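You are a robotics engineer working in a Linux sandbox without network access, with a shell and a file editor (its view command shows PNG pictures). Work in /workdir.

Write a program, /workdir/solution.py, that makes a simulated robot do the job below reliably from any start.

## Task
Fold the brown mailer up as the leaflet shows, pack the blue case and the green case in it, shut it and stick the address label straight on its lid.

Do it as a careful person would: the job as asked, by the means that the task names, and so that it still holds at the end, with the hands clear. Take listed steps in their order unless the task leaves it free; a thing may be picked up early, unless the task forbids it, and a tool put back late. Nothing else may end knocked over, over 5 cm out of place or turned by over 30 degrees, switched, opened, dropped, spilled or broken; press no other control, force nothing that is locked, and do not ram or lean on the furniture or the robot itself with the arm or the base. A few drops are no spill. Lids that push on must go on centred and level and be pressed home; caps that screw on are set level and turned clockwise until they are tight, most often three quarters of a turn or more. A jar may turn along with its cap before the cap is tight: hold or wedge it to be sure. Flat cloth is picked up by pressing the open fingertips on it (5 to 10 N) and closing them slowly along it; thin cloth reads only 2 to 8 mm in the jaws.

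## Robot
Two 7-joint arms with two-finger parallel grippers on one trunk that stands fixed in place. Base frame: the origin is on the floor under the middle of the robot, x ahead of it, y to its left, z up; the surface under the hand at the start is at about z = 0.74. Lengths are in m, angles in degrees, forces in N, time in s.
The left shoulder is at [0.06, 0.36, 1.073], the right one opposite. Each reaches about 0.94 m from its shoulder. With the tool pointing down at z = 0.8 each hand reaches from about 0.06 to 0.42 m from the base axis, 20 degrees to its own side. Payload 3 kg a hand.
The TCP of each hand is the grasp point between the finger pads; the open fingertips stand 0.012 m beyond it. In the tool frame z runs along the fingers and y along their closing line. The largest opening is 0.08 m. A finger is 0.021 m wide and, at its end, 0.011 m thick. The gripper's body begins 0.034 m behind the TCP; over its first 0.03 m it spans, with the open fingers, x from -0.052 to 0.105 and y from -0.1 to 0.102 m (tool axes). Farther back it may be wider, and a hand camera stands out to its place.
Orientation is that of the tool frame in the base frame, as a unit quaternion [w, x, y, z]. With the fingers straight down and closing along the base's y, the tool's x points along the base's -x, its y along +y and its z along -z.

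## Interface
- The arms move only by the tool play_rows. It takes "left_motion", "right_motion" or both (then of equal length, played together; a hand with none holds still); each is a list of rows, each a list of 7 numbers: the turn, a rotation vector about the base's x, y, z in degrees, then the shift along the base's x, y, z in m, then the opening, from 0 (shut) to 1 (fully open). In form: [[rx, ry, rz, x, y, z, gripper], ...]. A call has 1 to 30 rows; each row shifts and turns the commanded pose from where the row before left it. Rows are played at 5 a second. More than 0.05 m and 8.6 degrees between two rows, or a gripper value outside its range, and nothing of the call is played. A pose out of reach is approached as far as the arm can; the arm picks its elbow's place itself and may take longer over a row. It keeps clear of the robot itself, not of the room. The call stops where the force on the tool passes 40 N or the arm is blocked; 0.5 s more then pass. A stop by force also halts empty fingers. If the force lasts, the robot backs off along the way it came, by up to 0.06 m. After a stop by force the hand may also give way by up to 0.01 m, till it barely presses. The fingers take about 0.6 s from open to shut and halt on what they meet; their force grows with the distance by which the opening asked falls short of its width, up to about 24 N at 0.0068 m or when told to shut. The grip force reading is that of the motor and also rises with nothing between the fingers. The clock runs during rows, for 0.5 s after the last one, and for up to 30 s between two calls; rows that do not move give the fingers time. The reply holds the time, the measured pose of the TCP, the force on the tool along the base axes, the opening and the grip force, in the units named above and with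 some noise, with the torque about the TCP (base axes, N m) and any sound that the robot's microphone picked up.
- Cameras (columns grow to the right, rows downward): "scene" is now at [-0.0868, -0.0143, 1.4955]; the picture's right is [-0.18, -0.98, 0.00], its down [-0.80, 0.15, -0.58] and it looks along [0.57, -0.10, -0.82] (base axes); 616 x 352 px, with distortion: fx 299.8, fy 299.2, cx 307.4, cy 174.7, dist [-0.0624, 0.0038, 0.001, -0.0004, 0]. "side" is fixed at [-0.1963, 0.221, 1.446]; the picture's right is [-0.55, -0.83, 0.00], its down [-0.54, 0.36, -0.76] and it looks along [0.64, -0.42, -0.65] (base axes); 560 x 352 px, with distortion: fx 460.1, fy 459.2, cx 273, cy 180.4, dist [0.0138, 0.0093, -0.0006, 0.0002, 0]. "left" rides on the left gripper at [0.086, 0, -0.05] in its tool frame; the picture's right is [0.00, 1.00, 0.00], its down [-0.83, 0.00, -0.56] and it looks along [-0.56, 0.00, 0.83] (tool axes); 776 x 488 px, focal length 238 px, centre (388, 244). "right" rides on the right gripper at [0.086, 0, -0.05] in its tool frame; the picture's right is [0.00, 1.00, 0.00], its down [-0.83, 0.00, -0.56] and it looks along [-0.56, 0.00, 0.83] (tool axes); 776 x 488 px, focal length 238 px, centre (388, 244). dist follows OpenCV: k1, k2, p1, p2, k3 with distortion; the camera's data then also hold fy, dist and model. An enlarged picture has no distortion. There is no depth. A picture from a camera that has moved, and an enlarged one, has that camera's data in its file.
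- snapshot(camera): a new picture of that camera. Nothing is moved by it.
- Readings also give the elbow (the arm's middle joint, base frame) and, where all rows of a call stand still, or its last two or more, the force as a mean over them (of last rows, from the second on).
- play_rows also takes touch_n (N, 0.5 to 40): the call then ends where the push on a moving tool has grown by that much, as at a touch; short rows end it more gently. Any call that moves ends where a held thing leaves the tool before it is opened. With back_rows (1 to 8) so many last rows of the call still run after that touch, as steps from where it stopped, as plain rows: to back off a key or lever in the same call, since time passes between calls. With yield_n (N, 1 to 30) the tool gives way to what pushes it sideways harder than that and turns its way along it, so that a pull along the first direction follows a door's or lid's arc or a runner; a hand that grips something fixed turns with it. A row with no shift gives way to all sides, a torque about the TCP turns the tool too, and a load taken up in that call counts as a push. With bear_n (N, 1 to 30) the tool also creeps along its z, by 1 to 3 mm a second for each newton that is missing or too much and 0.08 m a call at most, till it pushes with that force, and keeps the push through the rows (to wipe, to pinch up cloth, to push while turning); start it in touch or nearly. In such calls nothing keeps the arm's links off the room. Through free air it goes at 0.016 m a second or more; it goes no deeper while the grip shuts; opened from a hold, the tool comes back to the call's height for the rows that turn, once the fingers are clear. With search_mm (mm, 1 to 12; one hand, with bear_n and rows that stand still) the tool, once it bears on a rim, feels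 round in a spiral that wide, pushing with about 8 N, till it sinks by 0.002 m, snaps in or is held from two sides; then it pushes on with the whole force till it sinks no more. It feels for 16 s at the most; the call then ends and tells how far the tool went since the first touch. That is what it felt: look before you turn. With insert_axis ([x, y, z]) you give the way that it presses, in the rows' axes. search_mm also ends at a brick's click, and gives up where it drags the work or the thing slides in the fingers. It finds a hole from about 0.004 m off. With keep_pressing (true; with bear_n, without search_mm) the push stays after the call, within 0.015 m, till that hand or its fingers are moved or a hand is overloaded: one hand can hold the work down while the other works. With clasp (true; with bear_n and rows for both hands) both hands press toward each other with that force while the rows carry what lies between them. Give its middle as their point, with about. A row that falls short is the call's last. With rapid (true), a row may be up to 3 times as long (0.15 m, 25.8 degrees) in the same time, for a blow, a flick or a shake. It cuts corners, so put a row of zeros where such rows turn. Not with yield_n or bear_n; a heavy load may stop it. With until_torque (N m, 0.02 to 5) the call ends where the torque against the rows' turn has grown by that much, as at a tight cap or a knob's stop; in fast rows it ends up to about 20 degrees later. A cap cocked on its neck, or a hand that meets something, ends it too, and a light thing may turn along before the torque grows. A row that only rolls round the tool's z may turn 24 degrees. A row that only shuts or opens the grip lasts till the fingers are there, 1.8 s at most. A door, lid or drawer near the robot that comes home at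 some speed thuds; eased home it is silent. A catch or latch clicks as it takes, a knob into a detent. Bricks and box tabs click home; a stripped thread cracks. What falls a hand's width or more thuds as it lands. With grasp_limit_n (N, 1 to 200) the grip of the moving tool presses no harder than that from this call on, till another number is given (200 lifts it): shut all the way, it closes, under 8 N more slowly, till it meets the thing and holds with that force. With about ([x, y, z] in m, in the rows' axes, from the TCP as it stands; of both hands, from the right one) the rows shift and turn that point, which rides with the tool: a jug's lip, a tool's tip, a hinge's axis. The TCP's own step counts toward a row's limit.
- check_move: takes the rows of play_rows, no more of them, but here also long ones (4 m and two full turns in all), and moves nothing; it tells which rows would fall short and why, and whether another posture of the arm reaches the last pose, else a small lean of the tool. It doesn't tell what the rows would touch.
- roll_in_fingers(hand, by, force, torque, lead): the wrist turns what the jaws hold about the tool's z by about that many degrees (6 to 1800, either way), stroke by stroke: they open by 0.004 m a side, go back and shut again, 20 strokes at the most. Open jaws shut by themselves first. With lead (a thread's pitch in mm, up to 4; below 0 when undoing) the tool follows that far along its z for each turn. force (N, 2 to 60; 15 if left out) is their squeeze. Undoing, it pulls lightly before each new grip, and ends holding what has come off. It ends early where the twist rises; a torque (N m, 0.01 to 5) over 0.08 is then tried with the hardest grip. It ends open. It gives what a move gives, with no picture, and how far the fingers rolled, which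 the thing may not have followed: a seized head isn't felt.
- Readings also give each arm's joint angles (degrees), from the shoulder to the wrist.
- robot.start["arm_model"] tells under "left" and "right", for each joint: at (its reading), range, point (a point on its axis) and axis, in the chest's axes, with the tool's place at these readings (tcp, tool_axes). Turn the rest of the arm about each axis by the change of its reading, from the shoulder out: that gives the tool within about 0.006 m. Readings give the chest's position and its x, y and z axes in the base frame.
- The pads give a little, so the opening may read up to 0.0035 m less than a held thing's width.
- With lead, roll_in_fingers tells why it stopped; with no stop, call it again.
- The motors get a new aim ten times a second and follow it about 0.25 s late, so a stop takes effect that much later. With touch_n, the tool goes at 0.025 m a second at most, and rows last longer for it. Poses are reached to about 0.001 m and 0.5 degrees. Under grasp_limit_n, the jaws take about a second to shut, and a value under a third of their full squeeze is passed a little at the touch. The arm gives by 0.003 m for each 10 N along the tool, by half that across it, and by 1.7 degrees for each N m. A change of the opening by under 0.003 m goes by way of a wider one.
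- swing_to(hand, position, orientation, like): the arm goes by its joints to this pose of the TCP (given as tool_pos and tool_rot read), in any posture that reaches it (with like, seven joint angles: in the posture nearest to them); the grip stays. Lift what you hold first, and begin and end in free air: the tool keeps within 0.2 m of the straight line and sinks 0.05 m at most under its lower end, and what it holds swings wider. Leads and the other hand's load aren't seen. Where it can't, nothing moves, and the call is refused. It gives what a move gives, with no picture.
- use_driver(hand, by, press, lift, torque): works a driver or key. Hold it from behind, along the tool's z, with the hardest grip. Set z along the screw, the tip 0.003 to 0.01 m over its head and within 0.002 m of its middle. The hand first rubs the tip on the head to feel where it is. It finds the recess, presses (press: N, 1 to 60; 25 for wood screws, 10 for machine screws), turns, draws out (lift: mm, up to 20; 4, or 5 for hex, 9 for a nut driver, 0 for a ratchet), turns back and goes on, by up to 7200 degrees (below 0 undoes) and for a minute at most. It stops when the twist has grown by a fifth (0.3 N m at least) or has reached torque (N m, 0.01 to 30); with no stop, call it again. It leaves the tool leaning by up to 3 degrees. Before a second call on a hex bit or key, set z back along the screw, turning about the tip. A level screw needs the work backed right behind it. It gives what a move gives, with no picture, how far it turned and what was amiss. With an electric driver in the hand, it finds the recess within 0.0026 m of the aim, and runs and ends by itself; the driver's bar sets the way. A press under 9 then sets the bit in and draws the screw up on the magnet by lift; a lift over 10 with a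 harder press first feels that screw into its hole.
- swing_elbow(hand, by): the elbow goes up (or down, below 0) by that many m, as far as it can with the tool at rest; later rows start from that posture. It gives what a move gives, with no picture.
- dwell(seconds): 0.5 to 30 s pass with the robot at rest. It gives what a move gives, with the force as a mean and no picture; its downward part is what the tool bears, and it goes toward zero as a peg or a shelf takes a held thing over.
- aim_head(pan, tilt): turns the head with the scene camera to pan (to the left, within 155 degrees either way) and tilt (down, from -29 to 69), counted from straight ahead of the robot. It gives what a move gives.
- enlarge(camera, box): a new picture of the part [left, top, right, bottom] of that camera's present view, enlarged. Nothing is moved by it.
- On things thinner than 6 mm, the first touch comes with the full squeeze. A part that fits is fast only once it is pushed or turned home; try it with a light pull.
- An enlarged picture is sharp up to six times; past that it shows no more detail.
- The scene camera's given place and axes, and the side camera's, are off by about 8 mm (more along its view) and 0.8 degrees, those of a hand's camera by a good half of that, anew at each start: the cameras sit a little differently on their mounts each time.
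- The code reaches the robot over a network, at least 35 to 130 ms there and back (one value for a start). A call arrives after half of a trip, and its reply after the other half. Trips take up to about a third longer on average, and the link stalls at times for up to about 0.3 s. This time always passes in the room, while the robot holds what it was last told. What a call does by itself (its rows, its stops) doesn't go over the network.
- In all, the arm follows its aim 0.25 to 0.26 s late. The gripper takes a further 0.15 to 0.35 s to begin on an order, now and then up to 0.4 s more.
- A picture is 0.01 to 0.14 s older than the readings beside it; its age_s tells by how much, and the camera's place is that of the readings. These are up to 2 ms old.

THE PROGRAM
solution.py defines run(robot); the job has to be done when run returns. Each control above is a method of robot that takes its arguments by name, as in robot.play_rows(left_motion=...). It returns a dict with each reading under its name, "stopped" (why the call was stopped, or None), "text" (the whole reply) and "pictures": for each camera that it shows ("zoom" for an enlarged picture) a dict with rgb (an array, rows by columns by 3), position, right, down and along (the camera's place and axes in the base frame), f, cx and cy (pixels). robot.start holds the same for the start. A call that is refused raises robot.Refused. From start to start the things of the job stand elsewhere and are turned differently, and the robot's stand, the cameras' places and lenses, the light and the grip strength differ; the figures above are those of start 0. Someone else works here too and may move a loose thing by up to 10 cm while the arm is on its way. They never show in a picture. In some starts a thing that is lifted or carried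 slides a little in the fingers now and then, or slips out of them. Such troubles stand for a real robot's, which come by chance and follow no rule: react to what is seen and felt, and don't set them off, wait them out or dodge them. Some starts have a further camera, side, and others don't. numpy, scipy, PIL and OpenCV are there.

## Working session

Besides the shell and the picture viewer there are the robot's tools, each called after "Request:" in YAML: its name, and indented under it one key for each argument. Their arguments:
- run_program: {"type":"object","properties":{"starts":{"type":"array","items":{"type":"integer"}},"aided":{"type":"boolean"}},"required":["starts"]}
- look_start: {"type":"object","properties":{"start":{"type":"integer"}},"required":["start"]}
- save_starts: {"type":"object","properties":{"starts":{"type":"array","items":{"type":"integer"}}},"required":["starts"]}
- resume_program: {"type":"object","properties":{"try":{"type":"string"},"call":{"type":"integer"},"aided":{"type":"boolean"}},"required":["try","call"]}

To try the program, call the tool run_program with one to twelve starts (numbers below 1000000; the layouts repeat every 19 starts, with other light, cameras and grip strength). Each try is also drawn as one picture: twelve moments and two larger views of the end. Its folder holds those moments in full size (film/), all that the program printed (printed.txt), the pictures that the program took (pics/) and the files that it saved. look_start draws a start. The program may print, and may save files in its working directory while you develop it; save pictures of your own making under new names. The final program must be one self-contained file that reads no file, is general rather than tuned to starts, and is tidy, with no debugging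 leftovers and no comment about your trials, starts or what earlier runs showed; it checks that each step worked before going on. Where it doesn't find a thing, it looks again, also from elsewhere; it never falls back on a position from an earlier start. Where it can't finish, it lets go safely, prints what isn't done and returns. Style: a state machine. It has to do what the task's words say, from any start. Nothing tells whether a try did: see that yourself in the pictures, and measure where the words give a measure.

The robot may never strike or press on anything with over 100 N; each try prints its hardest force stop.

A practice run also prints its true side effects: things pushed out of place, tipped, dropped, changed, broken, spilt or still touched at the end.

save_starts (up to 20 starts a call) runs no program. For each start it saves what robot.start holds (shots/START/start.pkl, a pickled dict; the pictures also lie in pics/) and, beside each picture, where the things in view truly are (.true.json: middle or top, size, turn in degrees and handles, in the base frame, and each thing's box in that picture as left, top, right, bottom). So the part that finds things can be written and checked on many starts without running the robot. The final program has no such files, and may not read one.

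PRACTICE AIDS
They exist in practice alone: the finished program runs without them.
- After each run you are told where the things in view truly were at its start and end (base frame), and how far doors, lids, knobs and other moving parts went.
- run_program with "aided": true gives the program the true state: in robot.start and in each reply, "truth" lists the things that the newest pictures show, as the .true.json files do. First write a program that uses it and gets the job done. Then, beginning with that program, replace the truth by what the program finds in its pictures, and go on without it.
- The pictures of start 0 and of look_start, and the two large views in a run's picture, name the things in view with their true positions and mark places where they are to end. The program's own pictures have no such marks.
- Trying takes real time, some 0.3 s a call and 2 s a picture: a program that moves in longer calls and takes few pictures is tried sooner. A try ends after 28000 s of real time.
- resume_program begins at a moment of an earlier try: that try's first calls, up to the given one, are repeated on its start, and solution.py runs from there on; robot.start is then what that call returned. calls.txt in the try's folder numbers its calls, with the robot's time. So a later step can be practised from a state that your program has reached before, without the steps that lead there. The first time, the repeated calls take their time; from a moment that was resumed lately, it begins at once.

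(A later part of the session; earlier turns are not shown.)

View /tmp/m.png

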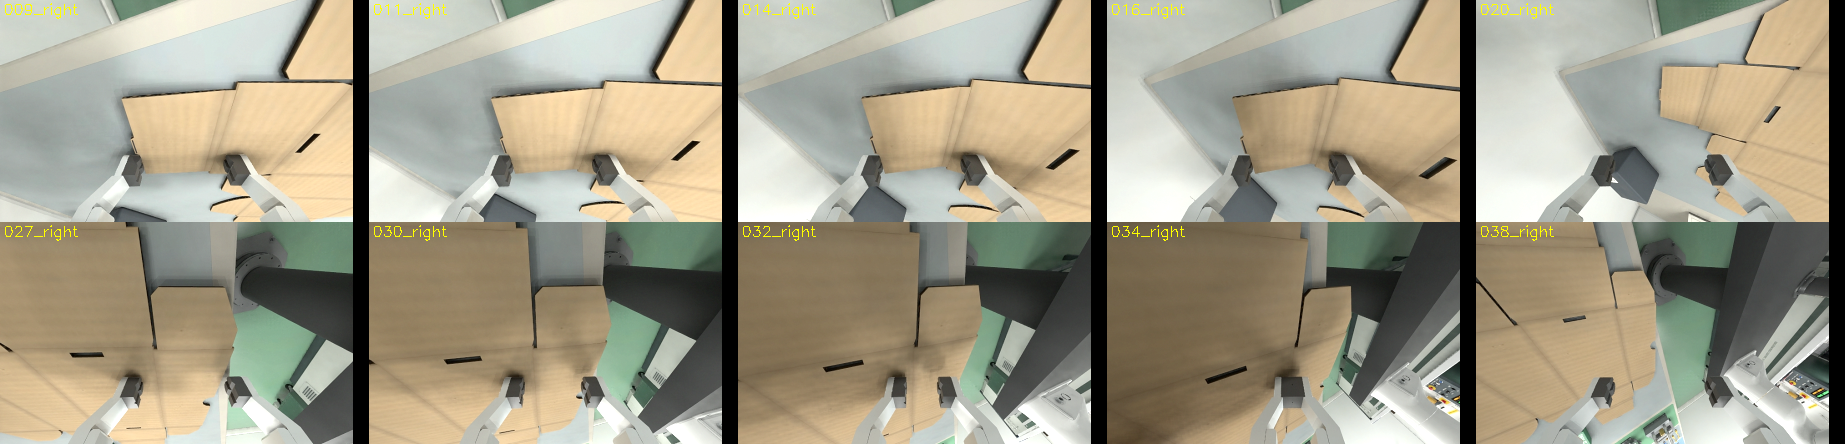

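```bash
cd /workdir; ls; ls dev runs; cat dev/lib.py; cat dev/mk.sh; cat dev/mont.py
```

```text
dev
pics
runs
shots
solution.py
start0
dev:
e1.py
e2.py
e3.py
e4.py
e5.py
lib.py
mk.sh
mont.py

runs:
002_start4
003_start18
004_start18
005_start18
006_start18
007_start18
008_start18
009_start18
010_start18
011_start18
012_start8
import time
import numpy as np
import cv2
from scipy.spatial.transform import Rotation as Rot
np.set_printoptions(precision=4,suppress=True,linewidth=200)
A=np.array
def rot(ax,deg):
    ax={'x':(1,0,0),'y':(0,1,0),'z':(0,0,1)}.get(ax,ax) if isinstance(ax,str) else ax
    ax=A(ax,float); return Rot.from_rotvec(ax/np.linalg.norm(ax)*np.radians(deg)).as_matrix()
def quat(q): return Rot.from_quat([q[1],q[2],q[3],q[0]]).as_matrix()
def unit(v): v=A(v,float); return v/np.linalg.norm(v)
def frame(z,x):
    z=unit(z); x=A(x,float); x=unit(x-z*(x@z)); return np.column_stack([x,np.cross(z,x),z])
DOWN=np.diag([-1.,1,-1])
class Abort(Exception): pass
class Bot:
    def __init__(s,robot):
        s.r=robot; s.last=robot.start; s.cmd={}; s.g={}
        s.truth={}
        if 'left_tool_pos' not in s.last: s.last=robot.dwell(seconds=0.5)
        for h in('left','right'):
            s.cmd[h]=s.pose(h); s.g[h]=min(1,max(0,s.last[h+'_gripper_width']/0.08))
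            if s.g[h]<0.1: s.g[h]=0
        s.note(robot.start)
    def note(s,r):
        if 'left_tool_pos' in r: s.last=r
        for t in r.get('truth',[]) or []: s.truth[t['name']]=t
        return r
    def pose(s,h): return A(s.last[h+'_tool_pos']),quat(s.last[h+'_tool_rot'])
    def force(s,h): return A(s.last[h+'_force'])
    def rows(s,h,way,step,turn):
        p,R=s.cmd[h]; g=s.g[h]; out=[]; cnt=[]
        for w in way:
            p2=p if w[0] is None else A(w[0],float); R2=R if len(w)<2 or w[1] is None else w[1]
            g2=g if len(w)<3 or w[2] is None else w[2]
            rv=Rot.from_matrix(R2@R.T).as_rotvec(degrees=True)
            n=max(1,int(np.ceil(max(np.linalg.norm(p2-p)/step,np.linalg.norm(rv)/turn)-1e-6)))
            out.append((rv,p2-p,g,g2)); cnt.append(n); p,R,g=p2,R2,g2
        return out,cnt
    def go(s,left=None,right=None,step=0.04,turn=8,hold=0,say=True,**kw):
        ways={h:(w if isinstance(w,list) else [w]) for h,w in(('left',left),('right',right)) if w is not None}
        seg={h:s.rows(h,w,step,turn) for h,w in ways.items()}
        cnt=np.max([c for _,c in seg.values()],0)
        rows={h:[[*map(float,rv/n),*map(float,d/n),float(g2)] for (rv,d,g,g2),n in zip(seg[h][0],cnt) for k in range(n)] for h in ways}
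        for h in rows: rows[h]+=[[0,0,0,0,0,0,rows[h][-1][6]]]*hold
        N=len(next(iter(rows.values())))
        for i in range(0,N,30):
            r=s.note(s.r.play_rows(**{h+'_motion':v[i:i+30] for h,v in rows.items()},**kw))
            for h,v in rows.items():
                p,R=s.cmd[h]
                for row in v[i:i+30]:
                    p=p+row[3:6]; R=Rot.from_rotvec(row[:3],degrees=True).as_matrix()@R; s.g[h]=row[6]
                s.cmd[h]=(p,R)
            err={h:(s.pose(h)[0]-s.cmd[h][0],np.degrees(Rot.from_matrix(s.pose(h)[1]@s.cmd[h][1].T).magnitude())) for h in rows}
            if say or r['stopped']:
                print('t=%.1f'%r['clock'],' | '.join('%s p%s e%s a%.1f F%s w%.4f'%(h[0],s.pose(h)[0],np.round(err[h][0]*1000,1),err[h][1],s.force(h),r[h+'_gripper_width']) for h in rows),extra(r))
            if 'out of reach' in r['text']:
                print([l for l in r['text'].split('\n') if 'out of reach' in l or 'joint angles' in l]); raise Abort()
            if r['stopped'] or 'bear_n' in kw or 'yield_n' in kw:
                for h in rows: s.cmd[h]=s.pose(h)
                if r['stopped']: break
        return r
    def zoom(s,P,size=0.15,cam='scene'):
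        c=s.r.start['pictures'].get(cam) or getattr(s,'cams',{}).get(cam)
        if c is None:
            s.cams=getattr(s,'cams',{}); c=s.cams[cam]=s.r.snapshot(camera=cam)['pictures'][cam]
        d=A(P)-c['position']; z=d@c['along']; u=c['f']*(d@c['right'])/z+c['cx']; v=c['f']*(d@c['down'])/z+c['cy']
        H,W=c['rgb'].shape[:2]; w=c['f']*size/z; h=w*H/W
        return s.note(s.r.enlarge(camera=cam,box=[int(max(0,u-w)),int(max(0,v-h)),int(min(W,u+w)),int(min(H,v+h))]))
    def angles(s,r):
        print('   ANG',' '.join('%s=%.0f'%(''.join(w[0] for w in t['name'][13:].split()),t['now']) for t in r.get('truth',[]) if 'now' in t), [(t['centre'],t['yaw'],t['tilt']) for t in r.get('truth',[]) if t['name']=='brown mailer'])
KNOWN=('clock','left_','right_','chest','head pan','left joints','right joints')
def extra(r): return [l[:110] for l in r['text'].split('\n') if not l.startswith(KNOWN)] or ''
class Frame:
    def __init__(s,c,yaw): s.c=A([c[0],c[1],0.74]); s.R=rot('z',yaw); s.yaw=yaw
    def __call__(s,x,y,z): return s.c+s.R@A([x,y,z])/1000
    def inv(s,p): return s.R.T@(A(p)-s.c)*1000
    def ori(s,z,x): return s.R@frame(z,x)
def tip(p,R,off): return p-R@A(off)/1000
def mframe(b):
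    t=b.truth['brown mailer']; return Frame(t['centre'],t['yaw'])

def run(robot):
    try: main(robot)
    except Abort: print('ABORT'); robot.snapshot(camera='scene')
#!/bin/bash
cd /workdir/dev; cat lib.py "$@" > ../solution.py
import sys,glob,os,cv2,numpy as np
# usage: mont.py rundir [cols] [scale] [first:last] [pattern]
d=sys.argv[1]
if not os.path.isdir(d): d=sorted(glob.glob('/workdir/runs/'+('*' if d=='last' else d+'*')),key=lambda p:(int(os.path.basename(p).split('_')[0])))[-1]
cols=int(sys.argv[2]) if len(sys.argv)>2 else 3
sc=float(sys.argv[3]) if len(sys.argv)>3 else 1
fs=sorted([f for f in glob.glob(d+'/pics/*'+(sys.argv[5] if len(sys.argv)>5 else '')+'*.png') if not os.path.basename(f).startswith('000_')],key=lambda f:int(os.path.basename(f).split('_')[0]))
if len(sys.argv)>4: fs=eval('fs[%s]'%sys.argv[4]) if ':' in sys.argv[4] else [fs[int(i)] for i in sys.argv[4].split(',') if i]
w,h=int(616*sc),int(370*sc)
W=np.zeros((h*((len(fs)+cols-1)//cols),w*cols,3),np.uint8)
for j,f in enumerate(fs):
    i=cv2.imread(f); k=min(w/i.shape[1],h/i.shape[0]); i=cv2.resize(i,None,fx=k,fy=k,interpolation=cv2.INTER_AREA if k<1 else cv2.INTER_CUBIC)[:h,:w]
    i=np.clip(255*(i/max(60,np.percentile(i,99)))**0.8,0,255).astype(np.uint8)
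    cv2.putText(i,os.path.basename(f)[:-4],(3,14),0,0.5,(0,255,255),1)
    W[(j//cols)*h:(j//cols)*h+i.shape[0],(j%cols)*w:(j%cols)*w+i.shape[1]]=i
cv2.imwrite('/tmp/m.png',W); print(d,len(fs))
```

View /workdir/start0/pics/000_scene.png

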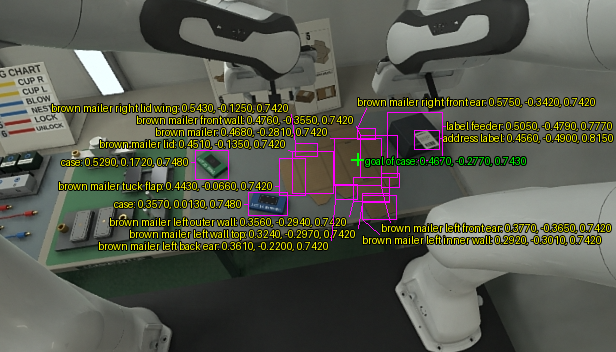

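```bash
cd /workdir; ls -la pics runs/*/pics | head -100; cat dev/e5.py; cat shots/8/*.true.json | head -c 3000; ls shots/8 shots/8/*
```

```text
pics:
total 8
drwxr-xr-x 2 agent agent 4096 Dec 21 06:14 .
drwxr-xr-x 7 agent agent 4096 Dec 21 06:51 ..

runs/002_start4/pics:
total 3404
drwxr-xr-x 2 agent agent   4096 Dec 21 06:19 .
drwxr-xr-x 4 agent agent   4096 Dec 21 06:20 ..
-rw-r--r-- 1 agent agent    196 Jan  1  1970 000_left.json
-rw-r--r-- 1 agent agent 457495 Jan  1  1970 000_left.png
-rw-r--r-- 1 agent agent    192 Jan  1  1970 000_right.json
-rw-r--r-- 1 agent agent 425931 Jan  1  1970 000_right.png
-rw-r--r-- 1 agent agent    276 Jan  1  1970 000_scene.json
-rw-r--r-- 1 agent agent 273053 Jan  1  1970 000_scene.png
-rw-r--r-- 1 agent agent    277 Jan  1  1970 000_side.json
-rw-r--r-- 1 agent agent 238678 Jan  1  1970 000_side.png
-rw-r--r-- 1 agent agent    195 Jan  1  1970 002_zoom.json
-rw-r--r-- 1 agent agent 269644 Jan  1  1970 002_zoom.png
-rw-r--r-- 1 agent agent    199 Jan  1  1970 003_zoom.json
-rw-r--r-- 1 agent agent 252820 Jan  1  1970 003_zoom.png
-rw-r--r-- 1 agent agent    200 Jan  1  1970 004_zoom.json
-rw-r--r-- 1 agent agent 255198 Jan  1  1970 004_zoom.png
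-rw-r--r-- 1 agent agent    198 Jan  1  1970 005_zoom.json
-rw-r--r-- 1 agent agent 253010 Jan  1  1970 005_zoom.png
-rw-r--r-- 1 agent agent    199 Jan  1  1970 006_zoom.json
-rw-r--r-- 1 agent agent 253077 Jan  1  1970 006_zoom.png
-rw-r--r-- 1 agent agent    197 Jan  1  1970 007_zoom.json
-rw-r--r-- 1 agent agent 256476 Jan  1  1970 007_zoom.png
-rw-r--r-- 1 agent agent    192 Jan  1  1970 008_left.json
-rw-r--r-- 1 agent agent 481171 Jan  1  1970 008_left.png

runs/003_start18/pics:
total 3712
drwxr-xr-x 2 agent agent   4096 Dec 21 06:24 .
drwxr-xr-x 4 agent agent   4096 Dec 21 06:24 ..
-rw-r--r-- 1 agent agent    195 Jan  1  1970 000_left.json
-rw-r--r-- 1 agent agent 458980 Jan  1  1970 000_left.png
-rw-r--r-- 1 agent agent    194 Jan  1  1970 000_right.json
-rw-r--r-- 1 agent agent 405282 Jan  1  1970 000_right.png
-rw-r--r-- 1 agent agent    278 Jan  1  1970 000_scene.json
-rw-r--r-- 1 agent agent 270453 Jan  1  1970 000_scene.png
-rw-r--r-- 1 agent agent    273 Jan  1  1970 000_side.json
-rw-r--r-- 1 agent agent 256553 Jan  1  1970 000_side.png
-rw-r--r-- 1 agent agent    201 Jan  1  1970 001_zoom.json
-rw-r--r-- 1 agent agent 249537 Jan  1  1970 001_zoom.png
-rw-r--r-- 1 agent agent    202 Jan  1  1970 004_zoom.json
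-rw-r--r-- 1 agent agent 219035 Jan  1  1970 004_zoom.png
-rw-r--r-- 1 agent agent    201 Jan  1  1970 005_zoom.json
-rw-r--r-- 1 agent agent 259031 Jan  1  1970 005_zoom.png
-rw-r--r-- 1 agent agent    202 Jan  1  1970 008_zoom.json
-rw-r--r-- 1 agent agent 218236 Jan  1  1970 008_zoom.png
-rw-r--r-- 1 agent agent    202 Jan  1  1970 010_zoom.json
-rw-r--r-- 1 agent agent 222198 Jan  1  1970 010_zoom.png
-rw-r--r-- 1 agent agent    201 Jan  1  1970 011_zoom.json
-rw-r--r-- 1 agent agent 259276 Jan  1  1970 011_zoom.png
-rw-r--r-- 1 agent agent    201 Jan  1  1970 014_zoom.json
-rw-r--r-- 1 agent agent 216295 Jan  1  1970 014_zoom.png
-rw-r--r-- 1 agent agent    201 Jan  1  1970 015_zoom.json
-rw-r--r-- 1 agent agent 251906 Jan  1  1970 015_zoom.png
-rw-r--r-- 1 agent agent    202 Jan  1  1970 016_right.json
-rw-r--r-- 1 agent agent 424637 Jan  1  1970 016_right.png

runs/004_start18/pics:
total 4072
drwxr-xr-x 2 agent agent   4096 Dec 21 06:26 .
drwxr-xr-x 4 agent agent   4096 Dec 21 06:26 ..
-rw-r--r-- 1 agent agent    195 Jan  1  1970 000_left.json
-rw-r--r-- 1 agent agent 458980 Jan  1  1970 000_left.png
-rw-r--r-- 1 agent agent    194 Jan  1  1970 000_right.json
-rw-r--r-- 1 agent agent 405282 Jan  1  1970 000_right.png
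-rw-r--r-- 1 agent agent    278 Jan  1  1970 000_scene.json
-rw-r--r-- 1 agent agent 270453 Jan  1  1970 000_scene.png
-rw-r--r-- 1 agent agent    273 Jan  1  1970 000_side.json
-rw-r--r-- 1 agent agent 256553 Jan  1  1970 000_side.png
-rw-r--r-- 1 agent agent    202 Jan  1  1970 009_zoom.json
-rw-r--r-- 1 agent agent 231911 Jan  1  1970 009_zoom.png
-rw-r--r-- 1 agent agent    202 Jan  1  1970 014_zoom.json
-rw-r--r-- 1 agent agent 233901 Jan  1  1970 014_zoom.png
-rw-r--r-- 1 agent agent    197 Jan  1  1970 015_right.json
-rw-r--r-- 1 agent agent 377709 Jan  1  1970 015_right.png
-rw-r--r-- 1 agent agent    202 Jan  1  1970 017_zoom.json
-rw-r--r-- 1 agent agent 233391 Jan  1  1970 017_zoom.png
-rw-r--r-- 1 agent agent    199 Jan  1  1970 018_right.json
-rw-r--r-- 1 agent agent 379178 Jan  1  1970 018_right.png
-rw-r--r-- 1 agent agent    202 Jan  1  1970 020_zoom.json
-rw-r--r-- 1 agent agent 233813 Jan  1  1970 020_zoom.png
-rw-r--r-- 1 agent agent    199 Jan  1  1970 021_right.json
-rw-r--r-- 1 agent agent 377484 Jan  1  1970 021_right.png
-rw-r--r-- 1 agent agent    201 Jan  1  1970 024_zoom.json
-rw-r--r-- 1 agent agent 234129 Jan  1  1970 024_zoom.png
-rw-r--r-- 1 agent agent    199 Jan  1  1970 025_right.json
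-rw-r--r-- 1 agent agent 382238 Jan  1  1970 025_right.png

runs/005_start18/pics:
total 1512
drwxr-xr-x 2 agent agent   4096 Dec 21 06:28 .
drwxr-xr-x 4 agent agent   4096 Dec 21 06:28 ..
-rw-r--r-- 1 agent agent    194 Jan  1  1970 021_right.json
-rw-r--r-- 1 agent agent 375296 Jan  1  1970 021_right.png
def main(robot):
    b=Bot(robot); M=mframe(b)
    b.go(left=([0.5,0.35,1.0],),say=False)
    def lift(h,E,u,cam,S,N):
        E=A([*E,0.]);u=A([*u,0.]); ax=np.cross([0,0,1],u)   # leaning toward u is a turn about ax
        R0=M.R@frame([0,0,-1],[*cam,0]); sg=np.sign(R0[:,1]@(M.R@u))
        R=rot(M.R@ax,-1.8)@R0; off=[0,-40*sg,12]
        b.go(**{h:[(tip(M(*(E-4*u+[0,0,80])),R,off),R,1),(tip(M(*(E-4*u+[0,0,6])),R,off),)]},say=False,grasp_limit_n=S)
        b.go(**{h:(b.cmd[h][0]-[0,0,0.012],)},step=0.002,touch_n=5,say=False)
        r=b.go(**{h:(None,)},hold=4,bear_n=N); print(r[h+'_ft_torque'])
        r=b.go(**{h:(None,None,0)},hold=4); print(r[h+'_ft_torque'],r[h+'_gripper_force'])
        for phi in (4,8,8,8):
            p,R=b.cmd[h]; w=b.last[h+'_gripper_width']*500
            piv=p+R@A([0,(w+11)*sg,12])/1000
            Q=rot(M.R@ax,phi)
            r=b.go(**{h:(piv+Q@(p-piv),Q@R)},turn=2,bear_n=N); print(r[h+'_ft_torque'],r[h+'_gripper_force'])
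            b.angles(robot.snapshot(camera=h))
        b.go(**{h:(None,None,1)},hold=2,say=False)
        b.go(**{h:(b.cmd[h][0]+[0,0,0.08],)},say=False)
        b.angles(b.note(robot.snapshot(camera=h)))
    lift('right',(204.5,22),(-1,0),(0,-1),8,12)
    M=mframe(b)
    lift('right',(40,-103.5),(0,1),(1,0),8,12)
shots/8/start.pkl

shots/8:
pics
start.pkl

shots/8/pics:
000_left.json
000_left.png
000_left.true.json
000_right.json
000_right.png
000_right.true.json
000_scene.json
000_scene.png
000_scene.true.json
000_side.json
000_side.png
000_side.true.jsoncat: 'shots/8/*.true.json': No such file or directory
```

```bash
cd /workdir; python dev/mont.py 002 2 1.3 0:6; python -c "
import json
for t in json.load(open('shots/8/pics/000_scene.true.json')): print(t)
" | cut -c1-400
```

```text
/workdir/runs/002_start4 6
time_s
things
```

View /tmp/m.png

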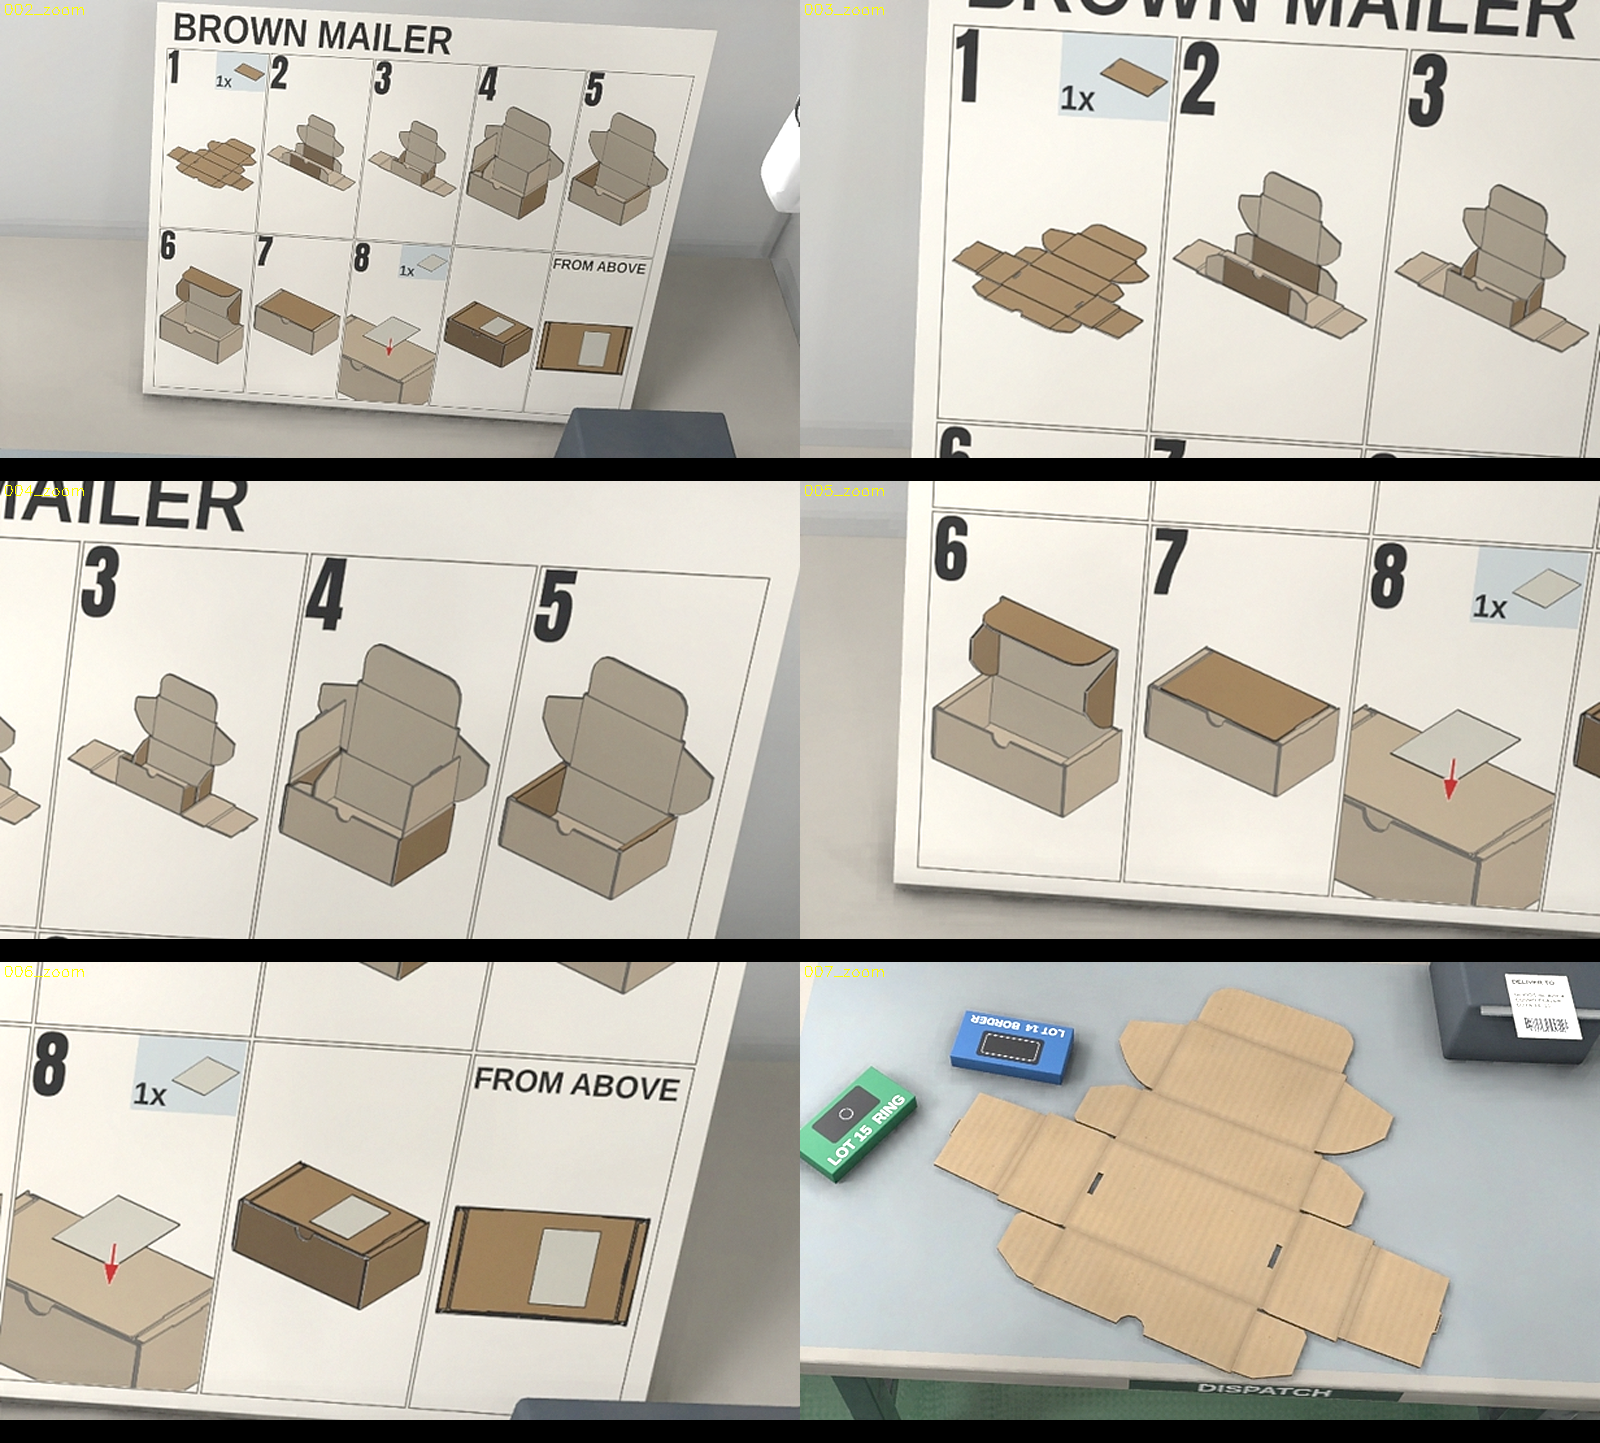

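```bash
cd /workdir; cat dev/e4.py; for r in 009 010 011; do echo == $r; cut -c1-230 runs/${r}_*/printed.txt | tail -40; done; tail -5 runs/011*/calls.txt | cut -c1-200
```

```text
def main(robot):
    b=Bot(robot); M=Frame([0.491,-0.104],-79)
    RL=b.cmd['left'][1]
    p=b.cmd['left'][0]
    d=M.R@[0,0.12,0]
    b.go(left=[(p+[0,0,0.03],),(p+d+[0,0,0.03],),(p+d+[0,0,0.001],)],hold=2)
    off=[-8,0,11]
    def P(th,x=22):
        R=M.R@rot('x',np.interp(th,[90,180],[35,5]))@frame([0,0,-1],[0,-1,0])
        return (tip(M(x,*arc(th)),R,off),R)
    def arc(th,L=46,d=1.5):
        t=np.radians(th); return (-45.6-L*np.cos(t)-d*np.sin(t),1.5+L*np.sin(t)-d*np.cos(t))
    def ang():
        r=b.note(robot.snapshot(camera='right')); b.angles(r)
    last=60
    for th,back in((130,60),(150,70),(165,70),(175,70),(178,70)):
        b.go(right=[P(t) for t in np.linspace(last,th,10)[1:]],step=0.01,hold=5); ang()
        if th==178: robot.dwell(seconds=15); ang()
        b.go(right=[P(t) for t in np.linspace(th,back,6)[1:]],step=0.02,hold=2,say=False); ang()
        last=back
    robot.dwell(seconds=30); ang()
== 009
Traceback (most recent call last):
  File "solution.py", line 83, in run
    try: main(robot)
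         ~~~~^^^^^^^
  File "solution.py", line 86, in main
    b=Bot(robot); M=Frame([0.481,-0.105],-83)
  File "solution.py", line 21, in __init__
    s.cmd[h]=s.pose(h); s.g[h]=min(1,max(0,s.last[h+'_gripper_width']/0.08))
             ~~~~~~^^^
  File "solution.py", line 28, in pose
    def pose(s,h): return A(s.last[h+'_tool_pos']),quat(s.last[h+'_tool_rot'])
                            ~~~~~~^^^^^^^^^^^^^^^
KeyError: 'left_tool_pos'
== 010
t=15.6 r p[ 0.3772 -0.1392  0.739 ] e[-0.2 -1.3 -0.4] a0.3 F[-5.5 -2.1 -0.8] w0.0001 
t=18.8 r p[ 0.392  -0.1369  0.7783] e[ 1.3 -0.7 -0.5] a0.4 F[-4.2 -0.9 -0.3] w0.0001 
   ANG fw=40 bw=3 rfe=0 low=1 lbe=0 lfe=0 rbe=0 row=0 l=-0 lwt=-0 llw=0 [([0.485, -0.104, 0.744], -81.0, 3)]
t=21.5 r p[ 0.3797 -0.1382  0.7477] e[ 1.9 -0.4 -0.9] a0.3 F[ 0.   0.1 -0.7] w0.0001 
   ANG fw=18 bw=0 rfe=0 low=1 lbe=0 lfe=0 rbe=0 row=0 l=-0 lwt=-0 llw=0 [([0.484, -0.104, 0.741], -81.0, 0)]
t=25.9 r p[ 0.4247 -0.1348  0.7938] e[ 0.8 -2.6 -0.1] a0.3 F[-3.8 -0.7 -1.9] w0.0001 
   ANG fw=88 bw=1 rfe=0 low=1 lbe=0 lfe=0 row=0 rbe=0 l=-0 lwt=-0 rwt=-0 [([0.484, -0.105, 0.742], -81.0, 1)]
t=28.6 r p[ 0.3842 -0.1388  0.7682] e[ 0.8 -1.7 -0.4] a0.3 F[-0.4 -0.2  0. ] w0.0001 
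   ANG fw=45 bw=0 rfe=0 low=1 lbe=0 lfe=0 rbe=0 row=0 l=-0 lwt=-0 llw=0 [([0.484, -0.105, 0.741], -81.0, 0)]
t=33.1 r p[ 0.4459 -0.1302  0.7899] e[-2.  -1.   1.7] a1.3 F[-11.6  -1.3   4.7] w0.0001 
   ANG fw=113 bw=0 rfe=0 lfe=0 low=1 lbe=0 row=0 rbe=0 l=-0 lwt=-0 rwt=-0 [([0.486, -0.105, 0.741], -81.0, 0)]
t=35.8 r p[ 0.3939 -0.1375  0.7813] e[ 0.3 -1.6 -0.4] a0.3 F[-0.3 -0.3  0.7] w0.0001 
   ANG fw=59 bw=0 rfe=0 low=0 lbe=0 lfe=0 rbe=0 row=0 l=-0 lwt=-0 llw=0 [([0.485, -0.105, 0.741], -81.0, 0)]
t=40.2 r p[ 0.4558 -0.1276  0.7832] e[-5.1  0.   5.3] a3.7 F[-23.9  -0.8  12.9] w0.0001 
   ANG fw=122 bw=0 rfe=0 lfe=0 low=0 lbe=0 row=0 rbe=0 l=-0 lwt=-0 rwt=-0 [([0.491, -0.103, 0.741], -80.0, 0)]
t=42.9 r p[ 0.4022 -0.1357  0.7869] e[ 1.9 -0.6  0.2] a0.3 F[ 0.2  0.2 -0.3] w0.0001 
   ANG fw=66 bw=0 rfe=0 low=0 lbe=0 lfe=0 row=0 rbe=0 lwt=-0 l=-0 llw=0 [([0.491, -0.104, 0.741], -79.0, 0)]
   ANG fw=66 bw=0 rfe=0 low=0 lbe=0 lfe=0 row=0 rbe=0 lwt=-0 l=-0 llw=0 [([0.491, -0.104, 0.741], -79.0, 0)]
== 011
t=55.4 l p[ 0.6165 -0.0647  0.7579] e[-0.6  0.2 -2.2] a0.2 F[-0.8  1.1  8.2] w0.0800 
t=59.0 r p[ 0.4667 -0.1317  0.7868] e[-0.3 -0.6  1.8] a0.4 F[-2.1 -1.   0.9] w0.0000 
   ANG fw=132 l=0 bw=4 llw=1 rfe=0 tf=0 lbe=0 row=-0 rlw=0 lfe=0 rbe=0 [([0.493, -0.106, 0.745], -79.0, 4)]
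   ANG l=0 fw=72 bw=0 llw=1 rfe=0 tf=0 lbe=0 rlw=0 lfe=0 rbe=0 row=-0 [([0.492, -0.105, 0.742], -79.0, 1)]
t=64.5 r p[ 0.4785 -0.1299  0.777 ] e[ 0.1 -1.   2.6] a0.2 F[-6.1 -0.5  6.2] w0.0000 
   ANG fw=141 l=0 bw=-0 rfe=-9 llw=1 tf=0 lbe=0 row=0 rlw=0 lfe=-9 rbe=0 [([0.5, -0.105, 0.741], -77.0, 0)]
   ANG l=0 fw=78 bw=0 llw=1 rfe=-1 tf=0 lbe=0 rlw=0 lfe=-1 rbe=0 row=0 [([0.499, -0.106, 0.742], -77.0, 0)]
t=70.0 r p[ 0.4836 -0.1296  0.7752] e[-0.5 -1.8 10.9] a0.9 F[-9.7 -0.8 25.1] w0.0000 
   ANG fw=147 l=0 bw=-0 rfe=-21 llw=1 tf=0 lbe=0 row=0 rlw=0 lfe=-21 rbe=0 [([0.503, -0.107, 0.741], -76.0, 0)]
   ANG l=0 fw=83 bw=0 llw=1 rfe=-7 tf=0 lbe=0 rlw=0 lfe=-7 rbe=0 row=0 [([0.503, -0.107, 0.742], -76.0, 0)]
t=74.7 r p[ 0.483  -0.1289  0.7758] e[-3.2 -1.6 18.8] a2.1 F[-2.4 -3.8  8.5] w0.0117 ['stops so far: 1, the hardest at 49 N', 'stopped in row 10 (right hand): the force on the tool passed its limit at 49 N (the readings are from a
   ANG fw=142 l=0 bw=-0 rfe=-15 llw=1 lbe=0 tf=0 row=0 rlw=0 lfe=-15 rbe=0 [([0.508, -0.105, 0.741], -76.0, 0)]
   ANG l=0 bw=0 fw=84 llw=1 lbe=0 rfe=-7 tf=0 rlw=0 lfe=-7 rbe=0 row=0 [([0.508, -0.105, 0.742], -76.0, 0)]
t=79.6 r p[ 0.4862 -0.1277  0.7733] e[-0.4 -0.4 18.5] a2.7 F[0.1 0.  5.6] w0.0002 ['stops so far: 2, the hardest at 50 N', 'stopped in row 10 (right hand): the force on the tool passed its limit at 50 N (the readings are from afte
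   ANG fw=139 bw=-0 l=0 rfe=-8 llw=1 lbe=0 row=0 tf=0 lfe=-8 rlw=0 rbe=0 [([0.516, -0.104, 0.741], -76.0, 0)]
   ANG fw=139 bw=-0 l=-0 rfe=-8 llw=1 lbe=0 row=0 tf=0 lfe=-8 rlw=0 rbe=0 [([0.517, -0.104, 0.741], -76.0, 0)]
   ANG bw=-0 l=0 fw=84 llw=1 lbe=0 rfe=-8 tf=0 rlw=0 rbe=0 lfe=-8 low=0 [([0.52, -0.103, 0.742], -76.0, 0)]
   ANG bw=-0 l=0 fw=84 llw=1 lbe=0 rfe=-8 tf=0 rlw=0 rbe=0 lfe=-8 low=0 [([0.52, -0.103, 0.741], -76.0, 0)]
45 95.3 s snapshot
46 97.3 s play_rows
47 97.4 s snapshot
48 128.0 s dwell
49 128.0 s snapshot
```

```bash
cd /workdir; python -c "
import json,pickle
d=json.load(open('shots/8/pics/000_scene.true.json'))
for t in d['things']: print(t)
s=pickle.load(open('shots/8/start.pkl','rb'))
print(s.keys()); print(s['arm_model']); print(s['text'][:1500])
" | cut -c1-2500
```

```text
{'name': 'brown mailer', 'centre': [0.528, -0.121, 0.741], 'size': [0.166, 0.091, 0.003], 'yaw': -104.0, 'tilt': 0, 'foot_top_z': [0.74, 0.743], 'box': [288, 186, 333, 207]}
{'name': 'case', 'centre': [0.734, 0.2, 0.748], 'size': [0.098, 0.052, 0.016], 'yaw': 80.0, 'tilt': 0, 'foot_top_z': [0.74, 0.756], 'box': [212, 163, 239, 174]}
{'name': 'brown mailer inside', 'top': [0.532, -0.122, 0.743], 'size': [0.122, 0.064], 'yaw': -104.0}
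{'name': 'case', 'centre': [0.669, 0.064, 0.748], 'size': [0.098, 0.052, 0.016], 'yaw': -111.0, 'tilt': 0, 'foot_top_z': [0.74, 0.756], 'box': [245, 167, 273, 182]}
{'name': 'address label', 'centre': [0.65, -0.473, 0.815], 'size': [0.05, 0.066, 0.0], 'yaw': -63.0, 'tilt': 0, 'foot_top_z': [0.815, 0.816], 'box': [382, 142, 402, 155]}
{'name': 'brown mailer left inner wall', 'centre': [0.571, 0.051, 0.741], 'handles': [[0.576, 0.071, 0.741]], 'moves': 'turns', 'axis': [0.97, -0.24, 0.0], 'pivot': [0.564, 0.023, 0.741], 'now': -0.0, 'shut_open': [90.0, 0.0], 'box': [255, 186, 274, 204]}
{'name': 'guide pin', 'centre': [0.54, 0.315, 0.792], 'size': [0.012, 0.012, 0.094], 'yaw': -90.0, 'tilt': 0, 'foot_top_z': [0.745, 0.839], 'box': [181, 193, 192, 209]}
{'name': 'brown mailer left wall top', 'centre': [0.563, 0.02, 0.741], 'moves': 'turns', 'axis': [0.97, -0.24, 0.0], 'pivot': [0.562, 0.017, 0.741], 'now': -0.0, 'shut_open': [90.0, 0.0], 'box': [270, 186, 275, 204]}
{'name': 'small black plate', 'centre': [0.655, 0.325, 0.76], 'size': [0.046, 0.092, 0.008], 'yaw': -90.0, 'tilt': 0, 'foot_top_z': [0.756, 0.764], 'box': [184, 175, 199, 195]}
{'name': 'guide pin', 'centre': [0.49, 0.315, 0.792], 'size': [0.012, 0.012, 0.094], 'yaw': -90.0, 'tilt': 0, 'foot_top_z': [0.745, 0.839], 'box': [179, 204, 191, 220]}
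{'name': 'brown mailer left outer wall', 'centre': [0.555, -0.011, 0.741], 'moves': 'turns', 'axis': [0.97, -0.24, 0.0], 'pivot': [0.548, -0.04, 0.741], 'now': -0.0, 'shut_open': [90.0, 0.0], 'box': [271, 185, 291, 205]}
{'name': 'brown mailer left back ear', 'centre': [0.623, -0.042, 0.741], 'handles': [[0.623, -0.027, 0.741]], 'moves': 'turns', 'axis': [0.97, -0.24, 0.0], 'pivot': [0.621, -0.061, 0.741], 'now': 0.0, 'shut_open': [90.0, 0.0], 'box': [281, 176, 292, 186]}
{'name': 'pin block', 'centre': [0.515, 0.315, 0.752], 'size': [0.04, 0.1, 0.025], 'yaw': -90.0, 'tilt': 0, 'foot_top_z': [0.74, 0.765], 'box': [181, 200, 199, 229]}
{'name': 'brown mailer right inner wall', 'centre': [0.486, -0.292, 0.741], 'handles': [[0.481, -0.312, 0.741]], 'moves': 'turns', 'axis': [-0.97, 0.24, 0.0], 'pivot': [0.493, -0.264, 0.741], 'now': -0.0, 'shut_open': [90.0, 0.0], 'box': [350, 189, 367, 207]}
{'name': 'brown mailer right wall top', 'centre': [0.494, -0.261, 0.741], 'moves': 'turns', 'axis': [-0.97, 0.24, 0.0], 'pivot': [0.494, -0.258, 0.741], 'now': -0.0, 'shut_open': [90.0, 0.0], 'box': [348, 189, 351, 207]}
{'name': 'brown mailer right back ear', 'centre': [0.575, -0.235, 0.741], 'handles': [[0.568, -0.247, 0.741]], 'moves': 'turns', 'axis': [-0.97, 0.24, 0.0], 'pivot': [0.582, -0.216, 0.741], 'now': 0.0, 'shut_open': [90.0, 0.0], 'box': [333, 177, 344, 188]}
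dict_keys(['stopped', 'text', 'clock', 'left_tool_pos', 'left_tool_rot', 'left_force', 'left_ft_torque', 'left_gripper_width', 'left_gripper_force', 'left_joint angles', 'left_elbow', 'right_tool_pos', 'right_tool_rot', 'right_force', 'right_ft_torque', 'right_gripper_width', 'right_gripper_force', 'right_joint angles', 'right_elbow', 'chest position', 'chest axes', 'head pan, tilt', 'pictures'])Traceback (most recent call last):
  File "<string>", line 6, in <module>
    print(s.keys()); print(s['arm_model']); print(s['text'][:1500])
                           ~^^^^^^^^^^^^^
KeyError: 'arm_model'
```

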